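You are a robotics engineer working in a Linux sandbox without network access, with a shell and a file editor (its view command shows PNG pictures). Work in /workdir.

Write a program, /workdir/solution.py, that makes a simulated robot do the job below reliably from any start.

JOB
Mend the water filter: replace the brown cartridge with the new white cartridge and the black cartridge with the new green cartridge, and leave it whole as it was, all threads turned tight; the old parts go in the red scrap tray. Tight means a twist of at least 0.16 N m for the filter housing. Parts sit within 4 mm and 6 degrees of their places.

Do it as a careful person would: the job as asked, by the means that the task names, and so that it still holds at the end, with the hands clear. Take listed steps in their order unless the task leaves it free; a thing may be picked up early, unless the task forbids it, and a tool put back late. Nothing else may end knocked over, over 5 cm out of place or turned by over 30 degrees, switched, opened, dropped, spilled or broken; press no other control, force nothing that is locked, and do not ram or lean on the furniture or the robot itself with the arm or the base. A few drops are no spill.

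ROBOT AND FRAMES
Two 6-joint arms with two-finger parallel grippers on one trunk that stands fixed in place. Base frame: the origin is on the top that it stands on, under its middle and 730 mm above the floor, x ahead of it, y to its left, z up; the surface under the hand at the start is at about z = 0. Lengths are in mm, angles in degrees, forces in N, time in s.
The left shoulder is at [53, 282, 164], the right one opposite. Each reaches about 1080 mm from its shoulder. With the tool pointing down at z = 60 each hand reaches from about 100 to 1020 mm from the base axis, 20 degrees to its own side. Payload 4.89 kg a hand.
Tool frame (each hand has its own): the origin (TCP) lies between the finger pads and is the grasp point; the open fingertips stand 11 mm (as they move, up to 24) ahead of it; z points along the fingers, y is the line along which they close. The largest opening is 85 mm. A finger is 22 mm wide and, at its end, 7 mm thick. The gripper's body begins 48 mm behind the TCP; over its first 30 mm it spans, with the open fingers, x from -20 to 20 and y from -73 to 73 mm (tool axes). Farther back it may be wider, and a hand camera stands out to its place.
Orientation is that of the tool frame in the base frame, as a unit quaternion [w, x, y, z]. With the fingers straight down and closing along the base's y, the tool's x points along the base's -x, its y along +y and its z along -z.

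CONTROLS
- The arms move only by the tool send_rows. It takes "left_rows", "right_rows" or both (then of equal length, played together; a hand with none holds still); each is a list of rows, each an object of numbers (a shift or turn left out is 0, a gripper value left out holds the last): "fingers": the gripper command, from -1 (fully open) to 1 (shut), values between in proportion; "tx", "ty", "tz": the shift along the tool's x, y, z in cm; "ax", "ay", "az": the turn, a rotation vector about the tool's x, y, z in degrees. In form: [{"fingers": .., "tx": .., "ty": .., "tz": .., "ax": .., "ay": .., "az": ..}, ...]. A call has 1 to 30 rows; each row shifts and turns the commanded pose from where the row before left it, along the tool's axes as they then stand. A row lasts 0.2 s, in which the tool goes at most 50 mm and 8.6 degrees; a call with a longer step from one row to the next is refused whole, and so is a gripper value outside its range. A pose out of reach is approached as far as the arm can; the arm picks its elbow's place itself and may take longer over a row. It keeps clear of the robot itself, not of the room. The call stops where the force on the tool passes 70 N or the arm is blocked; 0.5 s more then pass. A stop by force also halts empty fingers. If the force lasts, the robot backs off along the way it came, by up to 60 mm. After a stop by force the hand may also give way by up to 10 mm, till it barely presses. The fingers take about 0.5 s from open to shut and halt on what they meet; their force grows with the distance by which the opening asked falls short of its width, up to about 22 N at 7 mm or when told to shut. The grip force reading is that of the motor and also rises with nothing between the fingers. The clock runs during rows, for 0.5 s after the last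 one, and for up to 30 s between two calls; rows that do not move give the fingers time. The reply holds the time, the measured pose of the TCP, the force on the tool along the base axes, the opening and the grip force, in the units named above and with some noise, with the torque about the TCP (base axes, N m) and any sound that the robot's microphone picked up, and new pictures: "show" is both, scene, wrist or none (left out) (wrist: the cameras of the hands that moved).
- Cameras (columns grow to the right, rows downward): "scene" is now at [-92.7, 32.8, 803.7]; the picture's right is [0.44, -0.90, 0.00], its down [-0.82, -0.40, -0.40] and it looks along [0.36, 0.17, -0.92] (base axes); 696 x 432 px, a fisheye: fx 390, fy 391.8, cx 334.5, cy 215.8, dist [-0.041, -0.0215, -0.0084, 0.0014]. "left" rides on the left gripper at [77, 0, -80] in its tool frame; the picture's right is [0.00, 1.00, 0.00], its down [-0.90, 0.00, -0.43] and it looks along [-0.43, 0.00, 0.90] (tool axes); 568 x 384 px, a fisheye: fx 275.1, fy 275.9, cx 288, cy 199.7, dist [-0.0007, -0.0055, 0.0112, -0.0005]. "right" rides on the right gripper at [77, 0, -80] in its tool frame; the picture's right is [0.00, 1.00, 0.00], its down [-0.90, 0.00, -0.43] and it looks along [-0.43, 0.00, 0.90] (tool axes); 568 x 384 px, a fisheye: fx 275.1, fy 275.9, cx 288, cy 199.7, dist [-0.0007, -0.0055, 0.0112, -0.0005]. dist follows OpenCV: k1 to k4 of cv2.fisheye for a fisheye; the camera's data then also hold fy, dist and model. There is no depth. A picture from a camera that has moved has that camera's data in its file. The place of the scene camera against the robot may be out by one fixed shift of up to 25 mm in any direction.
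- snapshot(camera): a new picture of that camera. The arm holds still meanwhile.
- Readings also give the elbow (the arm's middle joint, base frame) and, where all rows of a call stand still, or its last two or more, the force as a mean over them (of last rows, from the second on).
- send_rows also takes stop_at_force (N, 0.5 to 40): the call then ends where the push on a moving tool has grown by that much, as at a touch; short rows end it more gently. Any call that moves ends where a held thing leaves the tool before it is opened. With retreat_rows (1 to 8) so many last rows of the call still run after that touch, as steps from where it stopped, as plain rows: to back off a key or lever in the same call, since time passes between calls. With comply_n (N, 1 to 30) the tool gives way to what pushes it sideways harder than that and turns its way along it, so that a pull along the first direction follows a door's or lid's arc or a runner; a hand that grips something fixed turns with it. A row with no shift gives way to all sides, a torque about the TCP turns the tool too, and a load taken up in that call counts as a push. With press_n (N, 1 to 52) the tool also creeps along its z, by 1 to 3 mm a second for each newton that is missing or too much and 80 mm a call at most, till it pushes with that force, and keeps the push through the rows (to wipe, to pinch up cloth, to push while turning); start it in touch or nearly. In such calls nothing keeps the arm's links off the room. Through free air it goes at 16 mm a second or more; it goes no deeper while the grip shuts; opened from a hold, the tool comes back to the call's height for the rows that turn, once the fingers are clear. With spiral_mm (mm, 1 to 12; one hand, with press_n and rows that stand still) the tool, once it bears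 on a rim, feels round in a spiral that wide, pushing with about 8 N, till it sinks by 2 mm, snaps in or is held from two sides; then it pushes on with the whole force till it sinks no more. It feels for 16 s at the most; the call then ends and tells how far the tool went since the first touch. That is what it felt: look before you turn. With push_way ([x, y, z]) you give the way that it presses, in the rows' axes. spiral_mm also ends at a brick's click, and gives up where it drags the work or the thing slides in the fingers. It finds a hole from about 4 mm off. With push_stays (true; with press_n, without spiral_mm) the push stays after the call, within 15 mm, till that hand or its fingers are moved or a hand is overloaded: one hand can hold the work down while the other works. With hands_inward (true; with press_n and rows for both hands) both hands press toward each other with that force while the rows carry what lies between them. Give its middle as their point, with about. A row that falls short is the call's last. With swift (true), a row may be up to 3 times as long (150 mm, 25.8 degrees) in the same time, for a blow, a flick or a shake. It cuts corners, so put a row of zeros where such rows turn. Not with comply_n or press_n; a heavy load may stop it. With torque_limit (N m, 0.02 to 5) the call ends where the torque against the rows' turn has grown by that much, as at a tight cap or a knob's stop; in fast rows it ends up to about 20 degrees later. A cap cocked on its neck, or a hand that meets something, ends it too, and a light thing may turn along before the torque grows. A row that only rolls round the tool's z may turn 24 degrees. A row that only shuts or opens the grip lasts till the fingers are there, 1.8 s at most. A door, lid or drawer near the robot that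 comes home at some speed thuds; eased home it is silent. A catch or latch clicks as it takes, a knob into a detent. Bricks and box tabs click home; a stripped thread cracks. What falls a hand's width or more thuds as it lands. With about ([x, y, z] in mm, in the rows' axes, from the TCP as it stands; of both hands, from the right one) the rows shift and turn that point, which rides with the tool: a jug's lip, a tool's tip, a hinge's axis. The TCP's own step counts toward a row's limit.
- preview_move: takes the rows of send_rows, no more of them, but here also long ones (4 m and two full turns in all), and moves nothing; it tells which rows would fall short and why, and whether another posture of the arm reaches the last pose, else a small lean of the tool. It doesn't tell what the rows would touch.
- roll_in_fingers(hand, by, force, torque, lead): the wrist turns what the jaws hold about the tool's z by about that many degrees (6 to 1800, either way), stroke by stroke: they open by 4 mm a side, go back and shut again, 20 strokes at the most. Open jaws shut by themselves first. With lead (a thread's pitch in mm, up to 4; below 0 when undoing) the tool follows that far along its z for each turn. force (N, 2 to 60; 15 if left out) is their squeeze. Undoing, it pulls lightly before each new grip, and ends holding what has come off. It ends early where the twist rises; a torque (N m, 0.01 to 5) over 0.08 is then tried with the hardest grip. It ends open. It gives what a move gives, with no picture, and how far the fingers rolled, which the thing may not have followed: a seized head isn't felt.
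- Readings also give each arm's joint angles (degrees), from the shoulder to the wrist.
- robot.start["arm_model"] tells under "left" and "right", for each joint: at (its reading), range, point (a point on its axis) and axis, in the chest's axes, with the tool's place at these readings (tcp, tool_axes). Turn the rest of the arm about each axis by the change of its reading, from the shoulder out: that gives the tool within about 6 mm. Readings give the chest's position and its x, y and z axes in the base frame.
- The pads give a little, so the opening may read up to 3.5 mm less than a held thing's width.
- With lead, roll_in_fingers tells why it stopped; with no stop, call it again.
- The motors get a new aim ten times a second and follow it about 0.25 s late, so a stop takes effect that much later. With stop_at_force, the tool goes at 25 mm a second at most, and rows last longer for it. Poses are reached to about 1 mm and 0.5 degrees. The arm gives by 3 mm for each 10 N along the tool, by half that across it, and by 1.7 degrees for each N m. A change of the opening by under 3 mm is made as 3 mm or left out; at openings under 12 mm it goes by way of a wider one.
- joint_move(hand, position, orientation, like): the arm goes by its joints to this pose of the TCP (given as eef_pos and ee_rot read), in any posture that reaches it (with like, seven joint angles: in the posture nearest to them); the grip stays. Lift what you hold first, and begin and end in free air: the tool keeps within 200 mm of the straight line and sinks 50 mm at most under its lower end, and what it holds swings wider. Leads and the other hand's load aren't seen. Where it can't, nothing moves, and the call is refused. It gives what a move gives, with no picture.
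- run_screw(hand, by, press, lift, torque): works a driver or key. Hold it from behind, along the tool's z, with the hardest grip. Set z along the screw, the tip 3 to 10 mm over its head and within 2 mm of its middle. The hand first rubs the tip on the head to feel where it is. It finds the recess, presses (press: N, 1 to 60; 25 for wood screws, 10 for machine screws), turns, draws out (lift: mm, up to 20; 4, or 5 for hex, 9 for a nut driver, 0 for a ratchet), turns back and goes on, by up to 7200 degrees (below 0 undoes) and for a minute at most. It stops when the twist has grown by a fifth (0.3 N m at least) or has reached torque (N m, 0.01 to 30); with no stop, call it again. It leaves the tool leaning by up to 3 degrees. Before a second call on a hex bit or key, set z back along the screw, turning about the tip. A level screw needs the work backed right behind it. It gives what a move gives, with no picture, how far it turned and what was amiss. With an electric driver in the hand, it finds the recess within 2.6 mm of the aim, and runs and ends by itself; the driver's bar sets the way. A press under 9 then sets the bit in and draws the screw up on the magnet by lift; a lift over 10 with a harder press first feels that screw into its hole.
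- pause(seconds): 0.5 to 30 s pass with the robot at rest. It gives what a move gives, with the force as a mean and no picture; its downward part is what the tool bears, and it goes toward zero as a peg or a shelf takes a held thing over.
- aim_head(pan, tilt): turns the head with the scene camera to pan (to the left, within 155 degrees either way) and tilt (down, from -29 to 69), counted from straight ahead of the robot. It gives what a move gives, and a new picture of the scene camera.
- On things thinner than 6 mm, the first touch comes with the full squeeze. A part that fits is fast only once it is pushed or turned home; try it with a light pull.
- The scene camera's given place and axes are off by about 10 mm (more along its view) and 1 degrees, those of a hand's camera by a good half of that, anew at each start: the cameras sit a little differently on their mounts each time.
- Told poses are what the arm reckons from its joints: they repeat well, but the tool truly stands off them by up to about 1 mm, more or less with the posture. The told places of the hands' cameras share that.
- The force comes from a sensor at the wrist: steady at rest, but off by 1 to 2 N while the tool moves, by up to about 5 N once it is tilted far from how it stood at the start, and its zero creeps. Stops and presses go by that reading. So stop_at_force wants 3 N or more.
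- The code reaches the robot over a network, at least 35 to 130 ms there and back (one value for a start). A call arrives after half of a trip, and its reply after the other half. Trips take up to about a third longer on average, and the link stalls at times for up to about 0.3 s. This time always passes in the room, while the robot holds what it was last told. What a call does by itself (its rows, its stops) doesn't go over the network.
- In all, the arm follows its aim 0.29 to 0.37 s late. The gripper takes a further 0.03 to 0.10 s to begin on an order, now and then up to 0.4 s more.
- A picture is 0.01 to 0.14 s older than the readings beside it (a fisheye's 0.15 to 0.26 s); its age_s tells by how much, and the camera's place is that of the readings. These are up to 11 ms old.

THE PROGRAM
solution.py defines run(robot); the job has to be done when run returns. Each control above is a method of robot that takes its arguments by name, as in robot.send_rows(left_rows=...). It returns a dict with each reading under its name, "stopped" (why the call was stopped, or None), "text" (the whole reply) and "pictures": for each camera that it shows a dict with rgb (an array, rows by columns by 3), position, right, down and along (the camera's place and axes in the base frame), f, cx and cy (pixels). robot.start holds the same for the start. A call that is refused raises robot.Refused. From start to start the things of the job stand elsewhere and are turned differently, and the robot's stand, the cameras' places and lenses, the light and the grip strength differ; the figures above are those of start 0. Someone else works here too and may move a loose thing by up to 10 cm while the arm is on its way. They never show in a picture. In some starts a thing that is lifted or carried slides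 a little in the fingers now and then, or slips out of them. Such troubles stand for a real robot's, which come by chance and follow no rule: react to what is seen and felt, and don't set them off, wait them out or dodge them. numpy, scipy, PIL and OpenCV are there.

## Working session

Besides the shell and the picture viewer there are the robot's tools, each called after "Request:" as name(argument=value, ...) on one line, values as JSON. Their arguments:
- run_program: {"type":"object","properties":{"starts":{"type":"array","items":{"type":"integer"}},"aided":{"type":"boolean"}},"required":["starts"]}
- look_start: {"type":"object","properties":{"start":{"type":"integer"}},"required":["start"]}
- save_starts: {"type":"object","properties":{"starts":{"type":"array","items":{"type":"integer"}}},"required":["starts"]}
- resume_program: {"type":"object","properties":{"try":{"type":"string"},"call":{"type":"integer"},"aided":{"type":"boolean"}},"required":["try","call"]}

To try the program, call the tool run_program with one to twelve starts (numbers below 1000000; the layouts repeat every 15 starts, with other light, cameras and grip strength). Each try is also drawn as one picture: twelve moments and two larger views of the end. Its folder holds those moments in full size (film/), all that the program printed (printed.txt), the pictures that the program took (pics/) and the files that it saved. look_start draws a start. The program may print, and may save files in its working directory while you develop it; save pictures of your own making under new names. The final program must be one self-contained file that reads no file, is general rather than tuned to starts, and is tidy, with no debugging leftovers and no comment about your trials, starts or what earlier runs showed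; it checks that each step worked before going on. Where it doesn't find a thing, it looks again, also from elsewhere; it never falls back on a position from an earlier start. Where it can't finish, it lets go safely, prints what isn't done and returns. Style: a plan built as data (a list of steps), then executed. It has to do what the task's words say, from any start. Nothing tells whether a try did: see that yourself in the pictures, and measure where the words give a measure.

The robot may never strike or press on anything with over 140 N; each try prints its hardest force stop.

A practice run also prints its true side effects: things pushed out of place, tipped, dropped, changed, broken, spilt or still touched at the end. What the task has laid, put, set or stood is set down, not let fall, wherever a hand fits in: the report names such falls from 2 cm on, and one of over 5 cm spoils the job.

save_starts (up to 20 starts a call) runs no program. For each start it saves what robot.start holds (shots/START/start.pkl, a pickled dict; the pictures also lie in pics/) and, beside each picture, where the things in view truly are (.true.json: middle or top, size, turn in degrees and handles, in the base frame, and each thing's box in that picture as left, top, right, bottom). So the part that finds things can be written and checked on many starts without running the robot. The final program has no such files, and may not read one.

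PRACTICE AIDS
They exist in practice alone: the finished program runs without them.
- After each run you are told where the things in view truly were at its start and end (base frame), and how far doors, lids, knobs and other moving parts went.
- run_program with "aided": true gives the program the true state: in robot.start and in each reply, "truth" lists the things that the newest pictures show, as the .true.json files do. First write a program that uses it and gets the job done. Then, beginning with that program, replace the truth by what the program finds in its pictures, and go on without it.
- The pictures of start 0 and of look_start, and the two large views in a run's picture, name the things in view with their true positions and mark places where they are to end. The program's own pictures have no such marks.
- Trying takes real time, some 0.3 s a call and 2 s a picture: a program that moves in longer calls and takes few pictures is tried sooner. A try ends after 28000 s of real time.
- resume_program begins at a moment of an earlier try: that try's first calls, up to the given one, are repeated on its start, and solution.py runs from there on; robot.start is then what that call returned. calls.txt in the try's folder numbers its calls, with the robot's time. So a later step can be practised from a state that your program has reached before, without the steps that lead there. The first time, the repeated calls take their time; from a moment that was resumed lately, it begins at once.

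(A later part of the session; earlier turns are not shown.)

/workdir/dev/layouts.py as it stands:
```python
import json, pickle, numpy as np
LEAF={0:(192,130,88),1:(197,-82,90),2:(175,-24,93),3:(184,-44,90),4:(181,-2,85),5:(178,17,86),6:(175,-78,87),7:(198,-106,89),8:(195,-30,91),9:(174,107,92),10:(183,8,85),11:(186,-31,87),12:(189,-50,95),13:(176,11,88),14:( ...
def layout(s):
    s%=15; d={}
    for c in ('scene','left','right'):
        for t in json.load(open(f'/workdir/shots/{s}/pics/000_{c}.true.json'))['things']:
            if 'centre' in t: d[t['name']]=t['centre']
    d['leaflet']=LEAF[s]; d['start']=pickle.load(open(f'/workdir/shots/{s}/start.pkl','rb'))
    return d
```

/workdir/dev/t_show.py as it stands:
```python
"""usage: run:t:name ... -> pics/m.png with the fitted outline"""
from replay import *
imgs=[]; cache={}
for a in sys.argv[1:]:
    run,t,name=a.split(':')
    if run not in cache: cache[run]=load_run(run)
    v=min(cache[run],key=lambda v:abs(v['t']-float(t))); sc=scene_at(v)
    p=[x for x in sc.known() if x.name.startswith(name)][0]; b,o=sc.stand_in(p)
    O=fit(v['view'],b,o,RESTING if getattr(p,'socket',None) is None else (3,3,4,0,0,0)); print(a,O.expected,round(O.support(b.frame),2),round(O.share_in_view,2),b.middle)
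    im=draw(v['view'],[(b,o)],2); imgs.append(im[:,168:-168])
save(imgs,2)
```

```bash
cd /workdir; n=$(grep -n "put the black cartridge in the scrap" runs/026_start101/log.txt | cut -d: -f1); sed -n "$((n-22)),$((n+60))p" runs/026_start101/log.txt | cut -c1-190; echo ------; grep -n -B14 -A3 "!! approach\|!! travel\|!! set_down" runs/026_start103/log.txt | cut -c1-190 | head -50
```

```text
  PULLS_FREE
    > t399.5 8 {'stop_at_force': 5} [ 475.1   33.7  199.1 -189.8   -0. ] F [ 0.4 -0.2 -1.4] T -0.010 w 42.3  
  LIFT housing 2
    > t404.3 15  [ 475.2   33.4  315.1 -189.8    0.1] F [-0.1  1.1 -1.6] T -0.010 w 42.3  
    > t405.3 picture [ 475.1   33.4  314.8 -189.8   -0. ]
    track_held housing 2 None n84 s0.81 (still n82 s0.78) [475.1  32.6 244.5] d [0. 0. 0.]  lean 0.2 rise 9.6
  SET_DOWN housing 2 Goal
    TRAVEL [ 540.1 -287.3  173.3  150.    -0.1]
      > t407.8 6  [ 578.3  -14.2  294.  -193.     0. ] F [-0.4  0.2 -0.8] T 0.000 w 42.1  
      > t410.8 12  [ 578.2 -223.2  202.6 -205.8   -0.2] F [-0.4  0.5 -1.1] T -0.010 w 41.6  
      > t412.3 4  [ 540.6 -287.   174.5 -209.7    0.1] F [-0.4  0.3 -1.2] T 0.000 w 41.6  
      > t413.2 1 {'stop_at_force': 4.0} [ 540.6 -286.7  174.4 -209.7    0.1] F [-0.4  0.3 -1.1] T -0.010 w 41.6  
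    > t414.2 picture [ 540.7 -286.7  174.5 -209.7    0.1]
    track_held housing 2 None n81 s0.86 (still n81 s0.84) [ 540.2 -288.   104.2] d [0. 0. 0.]  lean 0.3 rise 9.6
    LOWER [ 540.1 -287.3  145.3  150.    -0.1] 25.0 ()
      > t420.1 8 {'stop_at_force': 4.0} [ 540.  -287.   150.  -209.7    0.1] F [ 0.   0.1 -0.9] T 0.010 w 41.6  
      > t422.2 12 {'stop_at_force': 4.0} [ 539.7 -286.7  145.6 -209.7    0.1] F [ 0.3 -0.8  0.1] T 0.000 w 41.6 stopped in row 8 : touch 
    RELEASE
      > t423.3 1  [ 539.7 -286.7  145.6 -209.7    0.1] F [ 0.1 -0.5  0.1] T 0.000 w 62.8  
    > t425.0 5  [ 539.8 -286.7  200.1 -209.7    0.1] F [ 0.4  0.3 -0.7] T -0.020 w 62.8  
  > t426.0 picture [ 539.9 -286.7  200.  -209.7    0.1]
  confirm housing 2 True n100 s0.93 [ 539.2 -288.3   75. ] d [-0.3  0.1  0. ]  lean 0.0 rise -36.0
===== put the black cartridge in the scrap tray t 426.0 cpu 18
BRING black cartridge method
  FIND
  best_grasp black cartridge Goal -> ([475.3  33.6 127.  105.   30. ], 38) cpu 1.0
  APPROACH black cartridge [475.3  33.6 127.  105.   30. ] 38
    > t428.2 1  [ 539.9 -286.7  200.  -209.7    0.1] F [ 0.3  0.3 -0.5] T -0.020 w 57.5  
    TRAVEL [475.3  33.6 182.  105.   30. ]
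      > t431.2 6  [ 576.3  -30.1  201.8 -245.8   24.2] F [-1.3  0.  -0.5] T 0.080 w 57.5  
      > t432.7 4  [ 473.8   33.8  201.6 -254.8   30. ] F [-1.2  0.1  0.7] T 0.090 w 57.5  
      > t434.1 2 {'stop_at_force': 4.0} [ 473.6   34.   181.7 -254.7   30. ] F [-1.2  0.7  0.5] T 0.080 w 57.5  
    > t435.2 picture [ 473.6   34.   181.9 -254.7   30. ]
    track filter True n181 s0.84 [474.   34.2  12. ] d [-1.3  0.6  0. ]  yaw -1.0
    confirm black cartridge True n46 s0.69 [473.9  34.6  95.4] d [-1.4  1.  -0.1]  lean 0.0 rise -0.1
    > t442.2 10 {'stop_at_force': 4.0} [ 474.1   34.2  128.4 -254.7   29.9] F [-1.   0.3  1.6] T 0.080 w 57.5 stopped in row 10 : touch 
  !! approach Setback the hand was stopped on its way
  BACK_OFF
    RELEASE
      > t443.3 1  [ 474.1   34.3  128.4 -254.7   29.9] F [-1.   0.4  1.1] T 0.090 w 77.5  
    > t444.9 5  [ 473.8   34.   182.9 -254.7   29.8] F [-0.8  0.7  0.2] T 0.020 w 77.5  
  FIND
  best_grasp black cartridge Goal -> ([473.9  34.6 126.9 105.   30. ], 38) cpu 1.0
  APPROACH black cartridge [473.9  34.6 126.9 105.   30. ] 38
    > t447.1 1  [ 473.9   34.   182.8 -254.7   29.8] F [-0.9  0.6  0.4] T 0.030 w 57.5  
    TRAVEL [473.9  34.6 181.9 105.   30. ]
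      > t447.9 1 {'stop_at_force': 4.0} [ 473.9   34.   181.8 -254.7   29.8] F [-1.   0.8  0.1] T 0.060 w 57.5  
    > t449.0 picture [ 473.9   34.   181.9 -254.7   29.8]
    track filter True n183 s0.84 [474.   34.2  12. ] d [0. 0. 0.]  yaw -1.0
    confirm black cartridge True n46 s0.69 [473.9  34.5  95.5] d [-0.  -0.1  0.1]  lean 0.0 rise -0.0
    > t453.3 10 {'stop_at_force': 4.0} [ 474.    34.2  128.4 -254.7   29.8] F [-2.  -0.1  2.4] T 0.140 w 57.5 stopped in row 10 : touch 
  !! approach Setback the hand was stopped on its way
  BACK_OFF
    RELEASE
      > t454.4 1  [ 474.    34.2  128.4 -254.7   29.8] F [-1.6  0.3  1.8] T 0.110 w 77.5  
    > t456.1 5  [ 473.2   34.   183.4 -254.7   29.8] F [-1.2  0.9  0.4] T 0.060 w 77.5  
  FIND
  best_grasp black cartridge Goal -> ([473.9  34.5 127.  105.   30. ], 38) cpu 1.0
  APPROACH black cartridge [473.9  34.5 127.  105.   30. ] 38
    > t458.2 1  [ 473.2   34.1  183.2 -254.7   29.8] F [-1.1  1.   0.4] T 0.060 w 57.5  
    TRAVEL [473.9  34.5 182.  105.   30. ]
      > t459.1 1 {'stop_at_force': 4.0} [ 473.3   34.1  182.3 -254.7   29.8] F [-1.2  0.9  0.6] T 0.060 w 57.5  
    > t460.1 picture [ 473.2   34.1  182.3 -254.7   29.8]
    track filter True n191 s0.83 [473.9  34.1  12. ] d [-0.1 -0.1  0. ]  yaw -1.0
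    confirm black cartridge True n46 s0.73 [473.8  34.2  95.5] d [-0.1 -0.2  0. ]  lean 0.0 rise -0.0
    > t464.5 10 {'stop_at_force': 4.0} [ 473.8   34.3  128.  -254.7   29.7] F [-1.1 -0.2  1.1] T 0.090 w 57.5 stopped in row 10 : touch 
  !! approach Setback the hand was stopped on its way
  BACK_OFF
    RELEASE
      > t465.5 1  [ 473.8   34.4  128.  -254.7   29.7] F [-0.9  0.   0.8] T 0.080 w 77.5  
    > t467.2 5  [ 473.3   34.3  183.  -254.7   29.7] F [-1.5  0.5  0.2] T 0.080 w 77.5  
  FIND
  best_grasp black cartridge Goal -> ([473.8  34.2 127.  105.   30. ], 38) cpu 1.0
  APPROACH black cartridge [473.8  34.2 127.  105.   30. ] 38
    > t469.3 1  [ 473.4   34.4  182.8 -254.8   30.3] F [-1.1  0.6  0.6] T 0.060 w 57.5  
    TRAVEL [473.8  34.2 182.  105.   30. ]
      > t470.2 1 {'stop_at_force': 4.0} [ 473.4   34.4  181.3 -254.8   30.3] F [-1.2 -0.1  0.6] T 0.090 w 57.5  
    > t471.3 picture [ 473.4   34.4  181.4 -254.8   30.3]
    track filter True n182 s0.84 [473.9  34.1  12. ] d [0. 0. 0.]  yaw -1.0
    confirm black cartridge True n46 s0.71 [473.8  34.4  95.7] d [0.  0.1 0.2]  lean 0.0 rise 0.2
    > t475.6 10 {'stop_at_force': 4.0} [ 473.8   34.8  128.8 -254.7   30.2] F [-2.1  0.7  1.2] T 0.140 w 57.5 stopped in row 10 : touch 
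  !! approach Setback the hand was stopped on its way
  BACK_OFF
------
346-===== put the black cartridge in the scrap tray t 411.3 cpu 18
347-BRING black cartridge method
348-  FIND
349-  best_grasp black cartridge Goal -> ([475.   33.9 127.  105.   30. ], 38) cpu 1.0
350-  APPROACH black cartridge [475.   33.9 127.  105.   30. ] 38
351-    > t413.7 1  [ 403.1 -209.5  201.3 -194.9    0. ] F [-0.5 -0.2 -0.4] T 0.000 w 58.4  
352-    TRAVEL [475.   33.9 182.  105.   30. ]
353-      > t416.8 6  [ 368.9  -13.8  201.7 -242.9   24.2] F [-0.1 -0.3  0.5] T -0.010 w 58.4  
354-      > t418.5 4  [ 475.2   34.4  200.7 -254.9   30.1] F [-0.4  0.   0.3] T 0.000 w 58.4  
355-      > t420.0 2 {'stop_at_force': 4.0} [ 475.2   34.4  181.  -254.9   30.2] F [-0.3  0.7  1.5] T -0.020 w 58.4  
356-    > t421.2 picture [ 475.2   34.5  181.2 -254.9   30.1]
357-    track filter True n197 s0.85 [474.1  33.8  12. ] d [-0.9 -0.1  0. ]  yaw -1.2
358-    confirm black cartridge True n46 s0.78 [473.8  34.   95.8] d [-1.2  0.1  0.3]  lean 0.0 rise 0.3
359-    > t428.5 10 {'stop_at_force': 4.0} [ 474.2   34.2  128.7 -255.    29.8] F [-0.1 -0.2  2.1] T -0.030 w 58.4 stopped in row 10 : touch 
360:  !! approach Setback the hand was stopped on its way
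361-  BACK_OFF
362-    RELEASE
363-      > t429.7 1  [ 474.2   34.2  128.8 -254.9   30. ] F [-0.2  0.1  1.6] T -0.010 w 78.4  
```

```bash
cd /workdir && n=$(grep -n "fit the green" runs/026_start109/log.txt | cut -d: -f1); sed -n "$n,\$p" runs/026_start109/log.txt | cut -c1-190 | head -110
```

```text
===== fit the green cartridge t 459.4 cpu 25
BRING green cartridge function
  FIND
  best_grasp green cartridge Goal -> ([ 609.2 -252.4   91.   165.    15. ], 38) cpu 0.1
  APPROACH green cartridge [ 609.2 -252.4   91.   165.    15. ] 38
    > t460.8 1  [ 512.6  227.8  149.5 -179.9   14.9] F [-0.2  0.  -0.1] T -0.010 w 58.0  
    TRAVEL [ 609.2 -252.4  146.   165.    15. ]
      > t465.4 15  [ 610.3 -252.1  181.1 -194.9   15.2] F [-0.1 -0.1  0.8] T 0.000 w 58.0  
      > t467.5 4 {'stop_at_force': 4.0} [ 610.3 -251.9  147.7 -194.9   15.3] F [0.1 0.2 0.7] T -0.020 w 58.0  
    > t468.6 picture [ 610.2 -251.9  147.6 -194.9   15.3]
    confirm green cartridge True n115 s0.89 [ 606.8 -251.7   59.5] d [-2.4  0.7  0. ]  lean 0.0 rise -36.0
    > t474.4 10 {'stop_at_force': 4.0} [ 607.  -252.    91.4 -194.9   15.3] F [-0.4  0.7  1. ] T -0.020 w 58.0  
    > t475.5 picture [ 606.9 -252.    91.3 -194.9   15.3]
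    confirm green cartridge True n128 s0.89 [ 606.8 -251.5   59.5] d [-0.   0.2  0. ]  lean 0.0 rise -36.0
  GRIP green cartridge 38
    > t478.4 1  [ 606.6 -251.5   91.5 -194.9   15.3] F [-0.1  0.5  0.7] T -0.020 w 37.3  
  LIFT green cartridge
    > t479.9 4  [ 606.8 -251.5  119.9 -194.9   15.3] F [ 0.2  0.2 -0.4] T -0.020 w 37.3  
    > t481.0 picture [ 606.7 -251.6  119.6 -195.    15.3]
    track_held green cartridge None n95 s0.89 (still n94 s0.49) [ 606.9 -251.7   87.6] d [0. 0. 0.]  lean 0.1 rise -36.0
  SET_DOWN green cartridge Goal
    TRAVEL [474.1 -64.7 176.5 105.   15.3]
      > t484.3 7  [ 609.9 -101.5  164.5 -243.    15.7] F [0.5 0.1 0.3] T -0.030 w 26.8 stopped in row 7 : the held thing left the tool 
    !! travel Setback the green cartridge slipped out of the fingers
  !! set_down Setback the green cartridge slipped out of the fingers
  BACK_OFF
    RELEASE
      > t486.7 1  [ 610.  -101.5  164.4 -242.9   15.6] F [0.6 0.  0.4] T -0.020 w 57.6  
    > t488.4 5  [ 609.8 -101.5  219.6 -242.9   15.6] F [0.2 0.5 0.6] T -0.020 w 57.6  
  FIND green cartridge
    > t489.5 picture [ 609.7 -101.5  219.3 -242.9   15.6]
    search View green cartridge -> True cpu 1.3
  BRING green cartridge method
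    FIND
    SLIDE_LEAFLET 40
      > t492.2 1  [ 609.7 -101.5  219.3 -242.9   15.6] F [0.2 0.1 0.8] T -0.030 w 0.0  
      TRAVEL [ 194.4 -258.8  110.   -15.    45. ]
        > t494.5 8  [ 331.3 -125.4  213.2 -262.9   20. ] F [0.3 0.5 0.4] T -0.030 w 0.0  
        > t497.6 12  [ 332.4 -227.1  187.6   11.4   39.1] F [ 1.4  0.8 -0.9] T 0.030 w 0.0  
        > t499.3 5  [ 193.8 -258.7  179.2  -15.    44.7] F [ 1.3  0.5 -1.6] T 0.090 w 0.0  
        > t502.8 7 {'stop_at_force': 4.0} [ 194.  -258.7  109.1  -14.9   44.8] F [ 0.8 -0.6 -0.9] T -0.030 w 0.0  
      > t506.9 17 {'stop_at_force': 12.0} [ 199.5 -192.   108.5  -14.9   44.8] F [ 0.6 -1.5 -0.8] T 0.000 w 0.0  
      > t508.2 3  [ 197.2 -219.7  108.5  -15.    44.7] F [ 1.2  0.3 -1.1] T 0.060 w 0.0  
      TRAVEL [ 370. -100.  400.    0.   20.]
        > t511.9 9  [ 370.2 -100.1  399.3    0.    20.1] F [ 0.7  0.2 -0.5] T 0.000 w 0.0  
        > t512.8 1 {'stop_at_force': 4.0} [ 370.2 -100.1  399.3   -0.1   20.1] F [ 0.5  0.  -0.3] T -0.010 w 0.0  
      FIND leaflet
        > t513.9 picture [ 370.2 -100.1  399.3   -0.1   20.1]
        search View leaflet -> True cpu 0.4
    best_grasp green cartridge Goal -> ([ 687.   -69.    28.  -130.2    0. ], 38) cpu 1.2
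    APPROACH green cartridge [ 687.   -69.    28.  -130.2    0. ] 38
      > t516.8 1  [ 370.2 -100.1  399.2   -0.1   20.1] F [ 0.3  0.3 -0.8] T 0.010 w 58.0  
      TRAVEL [ 687.   -69.    83.  -130.2    0. ]
        > t521.1 18  [ 686.9  -68.4  178.2 -130.4   -0.1] F [ 0.1  0.1 -0.2] T -0.010 w 58.0  
        > t525.7 10 {'stop_at_force': 4.0} [ 685.6  -68.7   81.1 -130.3   -0.1] F [0.1 0.1 0.8] T 0.010 w 58.0  
      > t526.8 picture [ 685.7  -68.7   81.3 -130.3   -0. ]
      track green cartridge True n134 s0.55 [662.1 -97.2  19. ] d [-3.  -2.3  0. ]  lean 90.0 rise -29.0
      confirm green cartridge True n133 s0.54 [661.9 -97.2  19. ] d [-0.1  0.   0. ]  lean 90.0 rise -29.0
      > t531.7 10 {'stop_at_force': 4.0} [ 683.6  -70.7   27.3 -130.3   -0. ] F [0.7 0.  0.5] T 0.020 w 58.0  
      > t532.8 picture [ 683.6  -70.8   27.4 -130.3   -0. ]
      confirm green cartridge True n94 s0.56 [661.3 -97.4  19. ] d [-0.6 -0.2  0. ]  lean 90.0 rise -29.0
    GRIP green cartridge 38
      > t536.6 1  [ 683.   -70.9   27.7 -130.3   -0. ] F [0.4 0.1 0.1] T -0.010 w 37.3  
    LIFT green cartridge
      > t538.1 4  [ 682.6  -71.    55.2 -130.3   -0. ] F [-0.1  0.2 -1.2] T -0.010 w 37.3  
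      > t539.2 picture [ 682.6  -70.9   55.7 -130.3   -0. ]
      track_held green cartridge None n117 s0.07 (still n69 s0.16) [661.2 -95.7  52.5] d [0.3 1.7 5.5]  lean 96.9 rise -29.0
    SET_DOWN green cartridge Goal
    !! set_down Unfinished there is no room to set the green cartridge down
  !! bring Unfinished there is no room to set the green cartridge down
!! bring Unfinished there is no room to set the green cartridge down
LET_GO_SAFELY
  SET_DOWN green cartridge Goal
  !! set_down Unfinished there is no room to set the green cartridge down
  > t542.8 7 {'stop_at_force': 4.0} [ 683.2  -70.6   29.6 -130.3   -0. ] F [ 0.3 -0.1 -0.1] T 0.000 w 37.3  
  RELEASE
    > t543.9 1  [ 683.2  -70.6   29.6 -130.3   -0. ] F [0.3 0.1 0.2] T -0.010 w 57.2  
  BACK_OFF
    RELEASE
      > t545.0 1  [ 683.2  -70.6   29.6 -130.3   -0. ] F [0.4 0.  0.3] T -0.010 w 77.2  
    > t546.7 5  [ 682.7  -71.5   84.7 -130.3   -0. ] F [ 0.6  0.  -0.6] T -0.020 w 77.2  
  FIND leaflet
  SLIDE_LEAFLET -36.3
    > t548.3 1  [ 682.8  -71.5   84.5 -130.3   -0. ] F [ 0.5 -0.3 -0.2] T -0.020 w 0.0  
    TRAVEL [231.3 282.5 110.   30.   30. ]
      > t549.6 3  [ 683.3  -71.2  180.1 -130.3    0.1] F [ 0.   0.1 -0.1] T -0.010 w 0.0  
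      > t552.4 10  [ 347.1  -18.6  180.6 -106.2    4.6] F [ 0.5 -0.2 -0.5] T 0.010 w 0.0  
      > t556.2 15  [346.4 211.4 181.4  -1.9  24.1] F [ 1.1 -0.3 -0.5] T -0.030 w 0.0  
      > t557.9 5  [231.  282.2 181.5  29.9  29.9] F [ 1.4 -0.1 -0.5] T -0.050 w 0.0  
      > t561.4 7 {'stop_at_force': 4.0} [231.1 281.9 111.9  29.9  30.1] F [0.8 0.4 0.6] T -0.010 w 0.0  
    > t565.5 17 {'stop_at_force': 12.0} [226.  218.8 111.   29.9  30.1] F [ 1.1  1.6 -0.7] T 0.010 w 0.0  
    > t566.8 3  [227.4 246.4 110.6  29.9  30.1] F [0.9 0.1 0.2] T -0.030 w 0.0  
    TRAVEL [ 370. -100.  400.    0.   20.]
      > t571.2 13  [ 369.2 -100.6  399.4   -0.    20. ] F [ 0.7  0.1 -0.8] T 0.010 w 0.0  
      > t572.1 1 {'stop_at_force': 4.0} [ 369.3 -100.2  399.1    0.1   19.9] F [ 0.6  0.3 -0.6] T 0.000 w 0.0  
    FIND leaflet
      > t573.2 picture [ 369.3 -100.2  399.1    0.1   19.9]
      search View leaflet -> True cpu 0.5
  TRAVEL [430. -60. 430.   0.   5.]
    > t575.0 3  [429.7 -60.2 429.8   0.1   5.4] F [ 0.4  0.  -0.1] T 0.000 w 0.0  
    > t575.9 1 {'stop_at_force': 4.0} [429.5 -60.2 429.9   0.1   5.3] F [ 0.3 -0.2 -0.1] T 0.000 w 0.0  
END cpu 32
```

```bash
cd /workdir/dev && cat vis.py t_sim.py t_rand.py t_lie2.py && python3 t_show.py 026_start109:489.5:green 026_start109:526.8:green 026_start109:539.2:green 022_start53:553:black; cd ..; grep -h "^ *track .*cartridge\|^ *track housing\|^ *track scrap\|search View" runs/026_*/log.txt | awk '{print $1,$2,$3,$4}' | sort | uniq -c
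```

```text
import sys, time, json; sys.path.insert(0,'/workdir/dev')
from sol import *
from load import *
np.set_printoptions(suppress=True, precision=2, linewidth=200)
NOMINAL=rigid((77,0,-80)); a=np.radians(25.44); NOMINAL[:3,:3]=np.array([[0,1,0],[-np.cos(a),0,-np.sin(a)],[-np.sin(a),0,np.cos(a)]]).T
def mkview(p, mount, opening=85):
    v=View(p,None,mount); v.hand=gripper(opening, v.told@inv(NOMINAL)); return v
def pix(view, X):
    x,y,z=np.moveaxis(carried(inv(view.frame),X),-1,0); o=np.hypot(x,y)+1e-9; t=np.arctan2(o,z); s=t*np.polyval([*view.lens['dist'][::-1],1],t*t)/o
    return np.stack([view.lens['cx']+view.lens['f']*s*x, view.lens['cy']+view.lens['fy']*s*y],-1)
def draw(view, pairs, S=2):
    img=cv2.resize(view.lens['rgb'],None,fx=S,fy=S,interpolation=cv2.INTER_CUBIC)
    for body, others in pairs:
        o=Outline(view,body,others,2.5)
        for part in body.tinted():
            f=body.frame@part.frame; P,O,sh=part.outline(carried(inv(f),[view.eye]),6)
            for u in pix(view,carried(f,P[sh])): cv2.circle(img,tuple(((u+.5)*S-.5).round().astype(int).clip(-999,9999).tolist()),0,(255,0,255),-1)
        if len(o.points):
            e=o.misfit(body.frame)[2]
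            for u,ee in zip(pix(view,carried(view.frame,o.edges)),e): cv2.circle(img,tuple(((u+.5)*S-.5).round().astype(int).tolist()),1,(0,255,0) if abs(ee)<1.3 else (255,0,0),-1)
    return img
def save(imgs, cols=2, path='/workdir/pics/m.png'):
    h,w=imgs[0].shape[:2]; W=np.zeros((h*((len(imgs)+cols-1)//cols),w*cols,3),np.uint8)
    for k,i in enumerate(imgs): W[k//cols*h:k//cols*h+h,k%cols*w:k%cols*w+w]=i
    cv2.imwrite(path,W[...,::-1])
def yaw(f): return np.degrees(np.arctan2(f[1,0],f[0,0]))
"""ideal kinematic run of the plan: planner failures, least gaps, carrying heights"""
from vis import *
import sol, io, contextlib
from layouts import layout
class Fake(Arm):
    def __init__(s,job,d): s.job=job; s.pose=np.r_[d['start']['right_eef_pos'],0,0]; s.w=85.; s.gaps={}; s.high=0
    frame=property(lambda s: tool_frame(s.pose)); opening=property(lambda s:s.w)
    def open(s,w): s.w=min(w,85)
    def shut(s): s.w=0
    def rest(s,**o): pass
    def rebase(s): pass
    def settle(s,p,pt=None): s.move(p)
    def raise_left(s): return Body("left hand", [Slab((-110, -80, -20), (60, 160, 400))], rigid((437,286,630)))
    def move(s,pose,step=30,turn=7.5,**o):
        touch=step==1 and o.get('stop_at_force')==TOUCH
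        if touch: pose=raised(pose,7)
        if s.job.going or (step==6 and s.job.held is None):
            P=between(s.pose,pose,8,6); B=s.job.obstacles(*([s.job.target] if not s.job.going else [])); g=clearances(P,s.job.balls(),B).min(1)
            if True:
                for b,x in zip([b.name for b in B]+['table','reach'],g):
                    if x<s.gaps.get(b,(99,))[0]: s.gaps[b]=(round(x),s.job.title)
            if s.job.held is not None and s.job.held not in s.job.scene.housings: s.high=max(s.high,(tool_frame(pose)@s.job.in_hand)[2,3])
        s.pose=np.array(pose,float); return not touch
class Sim(Job):
    def __init__(s,d):
        s.scene=sc=Scene(); s.fixtures=[]; s.held=s.in_hand=s.width=s.target=None; s.leaflet_shift=0; s.pushing=False; s.pushes=[]
        s.arm=Fake(s,d); s.d=d; ym=d['black cartridge'][1]
        for t,f in ((sc.board,(475,ym+20,0)),(sc.filter,(475,ym,12)),(sc.tray,(475,ym+335,12))): sc.move(t,rigid(f))
        sc.move(sc.leaflet,rigid((*d['leaflet'][:2],0),(0,0,d['leaflet'][2]-90)))
        s.sockets={'brown':0,'black':1}
        for o,n in SWAPS:
            sc.cartridges[o],sc.cartridges[n]=cartridge(o),cartridge(n); sc.seat(sc.cartridges[o],s.sockets[o]); sc.move(sc.cartridges[n],rigid((*d[n+' cartridge'][:2],12)))
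        sc.confirm=sc.track=sc.in_view=lambda *a: True
    going=False
    def travel(s,p):
        s.going=True
        try: Job.travel(s,p)
        finally: s.going=False
    def view(s): pass
    look=view
    def find(s,*t):
        for x in t: x.lost=False
    def grip(s,p,w): s.arm.shut=lambda: setattr(s.arm,'w',w); Job.grip(s,p,w); del s.arm.shut
    def approach(s,p,*a): s.target=p; Job.approach(s,p,*a)
    def slide_leaflet(s,by): s.pushing=True; s.pushes.append((round(by),s.title[8:13],[h.middle[:2].round().tolist() for h in s.scene.housings if h.socket is None]) if by>0 else round(by)); Job.slide_leaflet(s,by); s.pushing=False
    def pulls_free(s): return True
    def survey(s):
        for p in s.poses_around(s.scene.filter): s.travel(p)
    def tighten(s,c):
        p=s.housing_of(c); s.reach_knob(p,STROKE[1]); s.grip(p,KNOB_WIDTH); s.stroke(p,-280,12); s.release(); s.scene.seat(p,p.socket); s.back_off()
def one(k,rng=None):
    d=layout(k); ym=d['black cartridge'][1]
    if rng is not None:
        for n,o in (('white','green'),('green','white')):
            while True:
                a=rng.uniform(0,7); q=np.array(d[n+' cartridge'][:2])+rng.uniform(30,100)*np.array([np.cos(a),np.sin(a)])
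                if 345<q[0]<615 and q[1]>ym-390 and (abs(q[0]-475)>85 or q[1]<ym-200) and norm(q-d[o+' cartridge'][:2])>55: break
            d[n+' cartridge']=q.round()
    j=Sim(d); t=time.process_time(); res='ok'; out=io.StringIO()
    with contextlib.redirect_stdout(out):
        for j.title,step,*a in PLAN:
            try: getattr(j,step.__name__)(*a)
            except (Unfinished,Setback) as e: res=f'FAIL {j.title}: {e}'; break
    print(k,res,d['white cartridge'][:2],d['green cartridge'][:2],j.pushes,'high %.0f'%j.arm.high,{k:(v[0],v[1][:18]) for k,v in j.arm.gaps.items() if v[0]<12 and not k.startswith('housing') or v[0]<6},out.getvalue().count('again') or '','%.0fs'%(time.process_time()-t),flush=True)
if __name__=='__main__':
    for k in map(int,sys.argv[1:]): one(k,np.random.default_rng(k) if k>=15 else None)
"""ideal kinematic runs with jitter, and (odd seeds) a piece that falls over somewhere"""
from t_sim import *
def rand(k):
    rng=np.random.default_rng(k); d=layout(k); J=lambda s,n=2: rng.uniform(-s,s,n)
    for n in ('white','green'): d[n+' cartridge']=np.array(d[n+' cartridge'][:2])+J(4)
    d['leaflet']=np.array(d['leaflet'])+np.r_[J(6),J(1.5,1)]
    j=Sim(d); sc=j.scene
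    for t in (sc.board,sc.filter,sc.tray): sc.move(t,rigid((*J(3),0))@t.frame@rigid(turn=(0,0,J(1,1)[0])))
    j.arm.rebase=lambda: setattr(j.arm,'pose',j.arm.pose+np.r_[J(1,3),J(0.4,1),J(0.3,1)])
    fall=rng.integers(2,11) if k%2 else -1; note=''
    lift=j.lift
    def mlift(p):
        nonlocal fall,note
        lift(p)
        if j.n!=fall: return
        fall=-1; base=j.arm.pose[:2]
        for _ in range(200):
            a=rng.uniform(0,7); q=base+J(110); ax=heading(np.array(a)); z=sc.ground(np.array([[*q,0]]))[0]
            p.frame=along(np.r_[q,z+p.radius]-ax*p.length/2,ax); B=p.balls(); P=carried(p.frame,B[:,:3])
            if z<20 and all((o.distance(P)-B[:,3]).min()>-1.5 for o in sc.known([p])): break
        note=f'{p.name} lies at {q.round()} {np.degrees(a):.0f}'
        j.held=None; j.arm.pose=raised(j.arm.pose,10); raise Setback('slipped')
    j.lift=mlift
    t=time.process_time(); res='ok'; out=io.StringIO()
    with contextlib.redirect_stdout(out):
        for j.n,(j.title,step,*a) in enumerate(PLAN):
            try: getattr(j,step.__name__)(*a)
            except (Unfinished,Setback) as e: res=f'FAIL {j.title[:30]}: {e}'; break
    print(k,k%15,res,note,[p if isinstance(p,int) else p[:2] for p in j.pushes] or '','high %.0f'%j.arm.high,{k:(v[0],v[1][:18]) for k,v in j.arm.gaps.items() if v[0]<4},[l[14:40] for l in out.getvalue().split('\n') if l and 'slipped' not in l][:2] or '','%.0fs'%(time.process_time()-t),flush=True)
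if __name__=='__main__':
    for k in range(*map(int,sys.argv[1:])): rand(k)
from t_sim import *
import collections
R=collections.defaultdict(list)
for k in range(240):
    rng=np.random.default_rng(k); d=layout(k); j=Sim(d); sc=j.scene; s=k%2; H=sc.housings[s]
    kind=('housing','cart')[(k//2)%2]
    if kind=='cart': H.socket=None; H.frame=rigid((400,sc.filter.middle[1]-330,12)); p=sc.cartridges[('brown','black')[s]]
    else: p=H
    p.socket=None; base=sc.filter.at(0,SOCKETS[s],0)[:2]
    for _ in range(500):
        a=rng.uniform(0,7); q=base+rng.uniform(-140,140,2); ax=heading(np.array(a)); z=sc.ground(np.array([[*q,0]]))[0]
        p.frame=along(np.r_[q,z+p.radius]-ax*p.length/2,ax); B=p.balls(); P=carried(p.frame,B[:,:3])
        if z<20 and all((o.distance(P)-B[:,3]).min()>-1.5 for o in sc.known([p])): break
    obs=[b for b in j.obstacles(p) if b is not sc.leaflet and not (isinstance(b,Piece) and b.socket is None)]
    def ok(offs,pitches,slack,up=0):
        pts=p.middle+UP*(max(28-p.radius,0)+up)+np.outer(offs,p.axis)
        poses=np.array([(*pt,*t) for pt,*t in itertools.product(pts,bearing(p.axis)+180*np.arange(-1,2),pitches)])
        g=np.min([clearances(raised(poses,r),hand_balls(2*p.radius+slack),obs) for r in (0,40,110)],0).min(0)>2
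        lean=-tool_frame(poses)[:,:3,2]@p.axis
        return g.any(), (g&(lean>0.2)).any(), (g&(abs(lean)>0.2)).any()
    for name,a in (('now',((0,20,-20),PITCHES,20)),('slack10',((0,20,-20),PITCHES,10)),('ends',((0,17,-17,34,-34),PITCHES,20)),('both+60',((0,17,-17,34,-34),PITCHES+(60,-60),10)),('both',((0,17,-17,34,-34),PITCHES,10))):
        R[kind,name].append(ok(*a))
for k in R: print(k,'any/upright/either end',np.mean(R[k],0))
026_start109:489.5:green 108 0.0 1.0 [ 606.87 -251.67   87.6 ]
026_start109:526.8:green 134 0.55 1.0 [662.07 -97.21  19.  ]
026_start109:539.2:green 57 0.82 0.4 [661.45 -95.98  52.52]
022_start53:553:black 128 0.3 0.9 [386.86 -16.07  31.  ]
     10 search View board ->
      1 search View brown cartridge
     11 search View filter ->
     12 search View green cartridge
      1 search View housing 1
      1 search View housing 2
     26 search View leaflet ->
     10 search View scrap tray
     16 search View white cartridge
      1 track brown cartridge False
      4 track green cartridge True
      1 track housing 1 False
      1 track housing 1 True
      1 track housing 2 False
      1 track housing 2 True
      1 track scrap tray True
      2 track white cartridge True
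```

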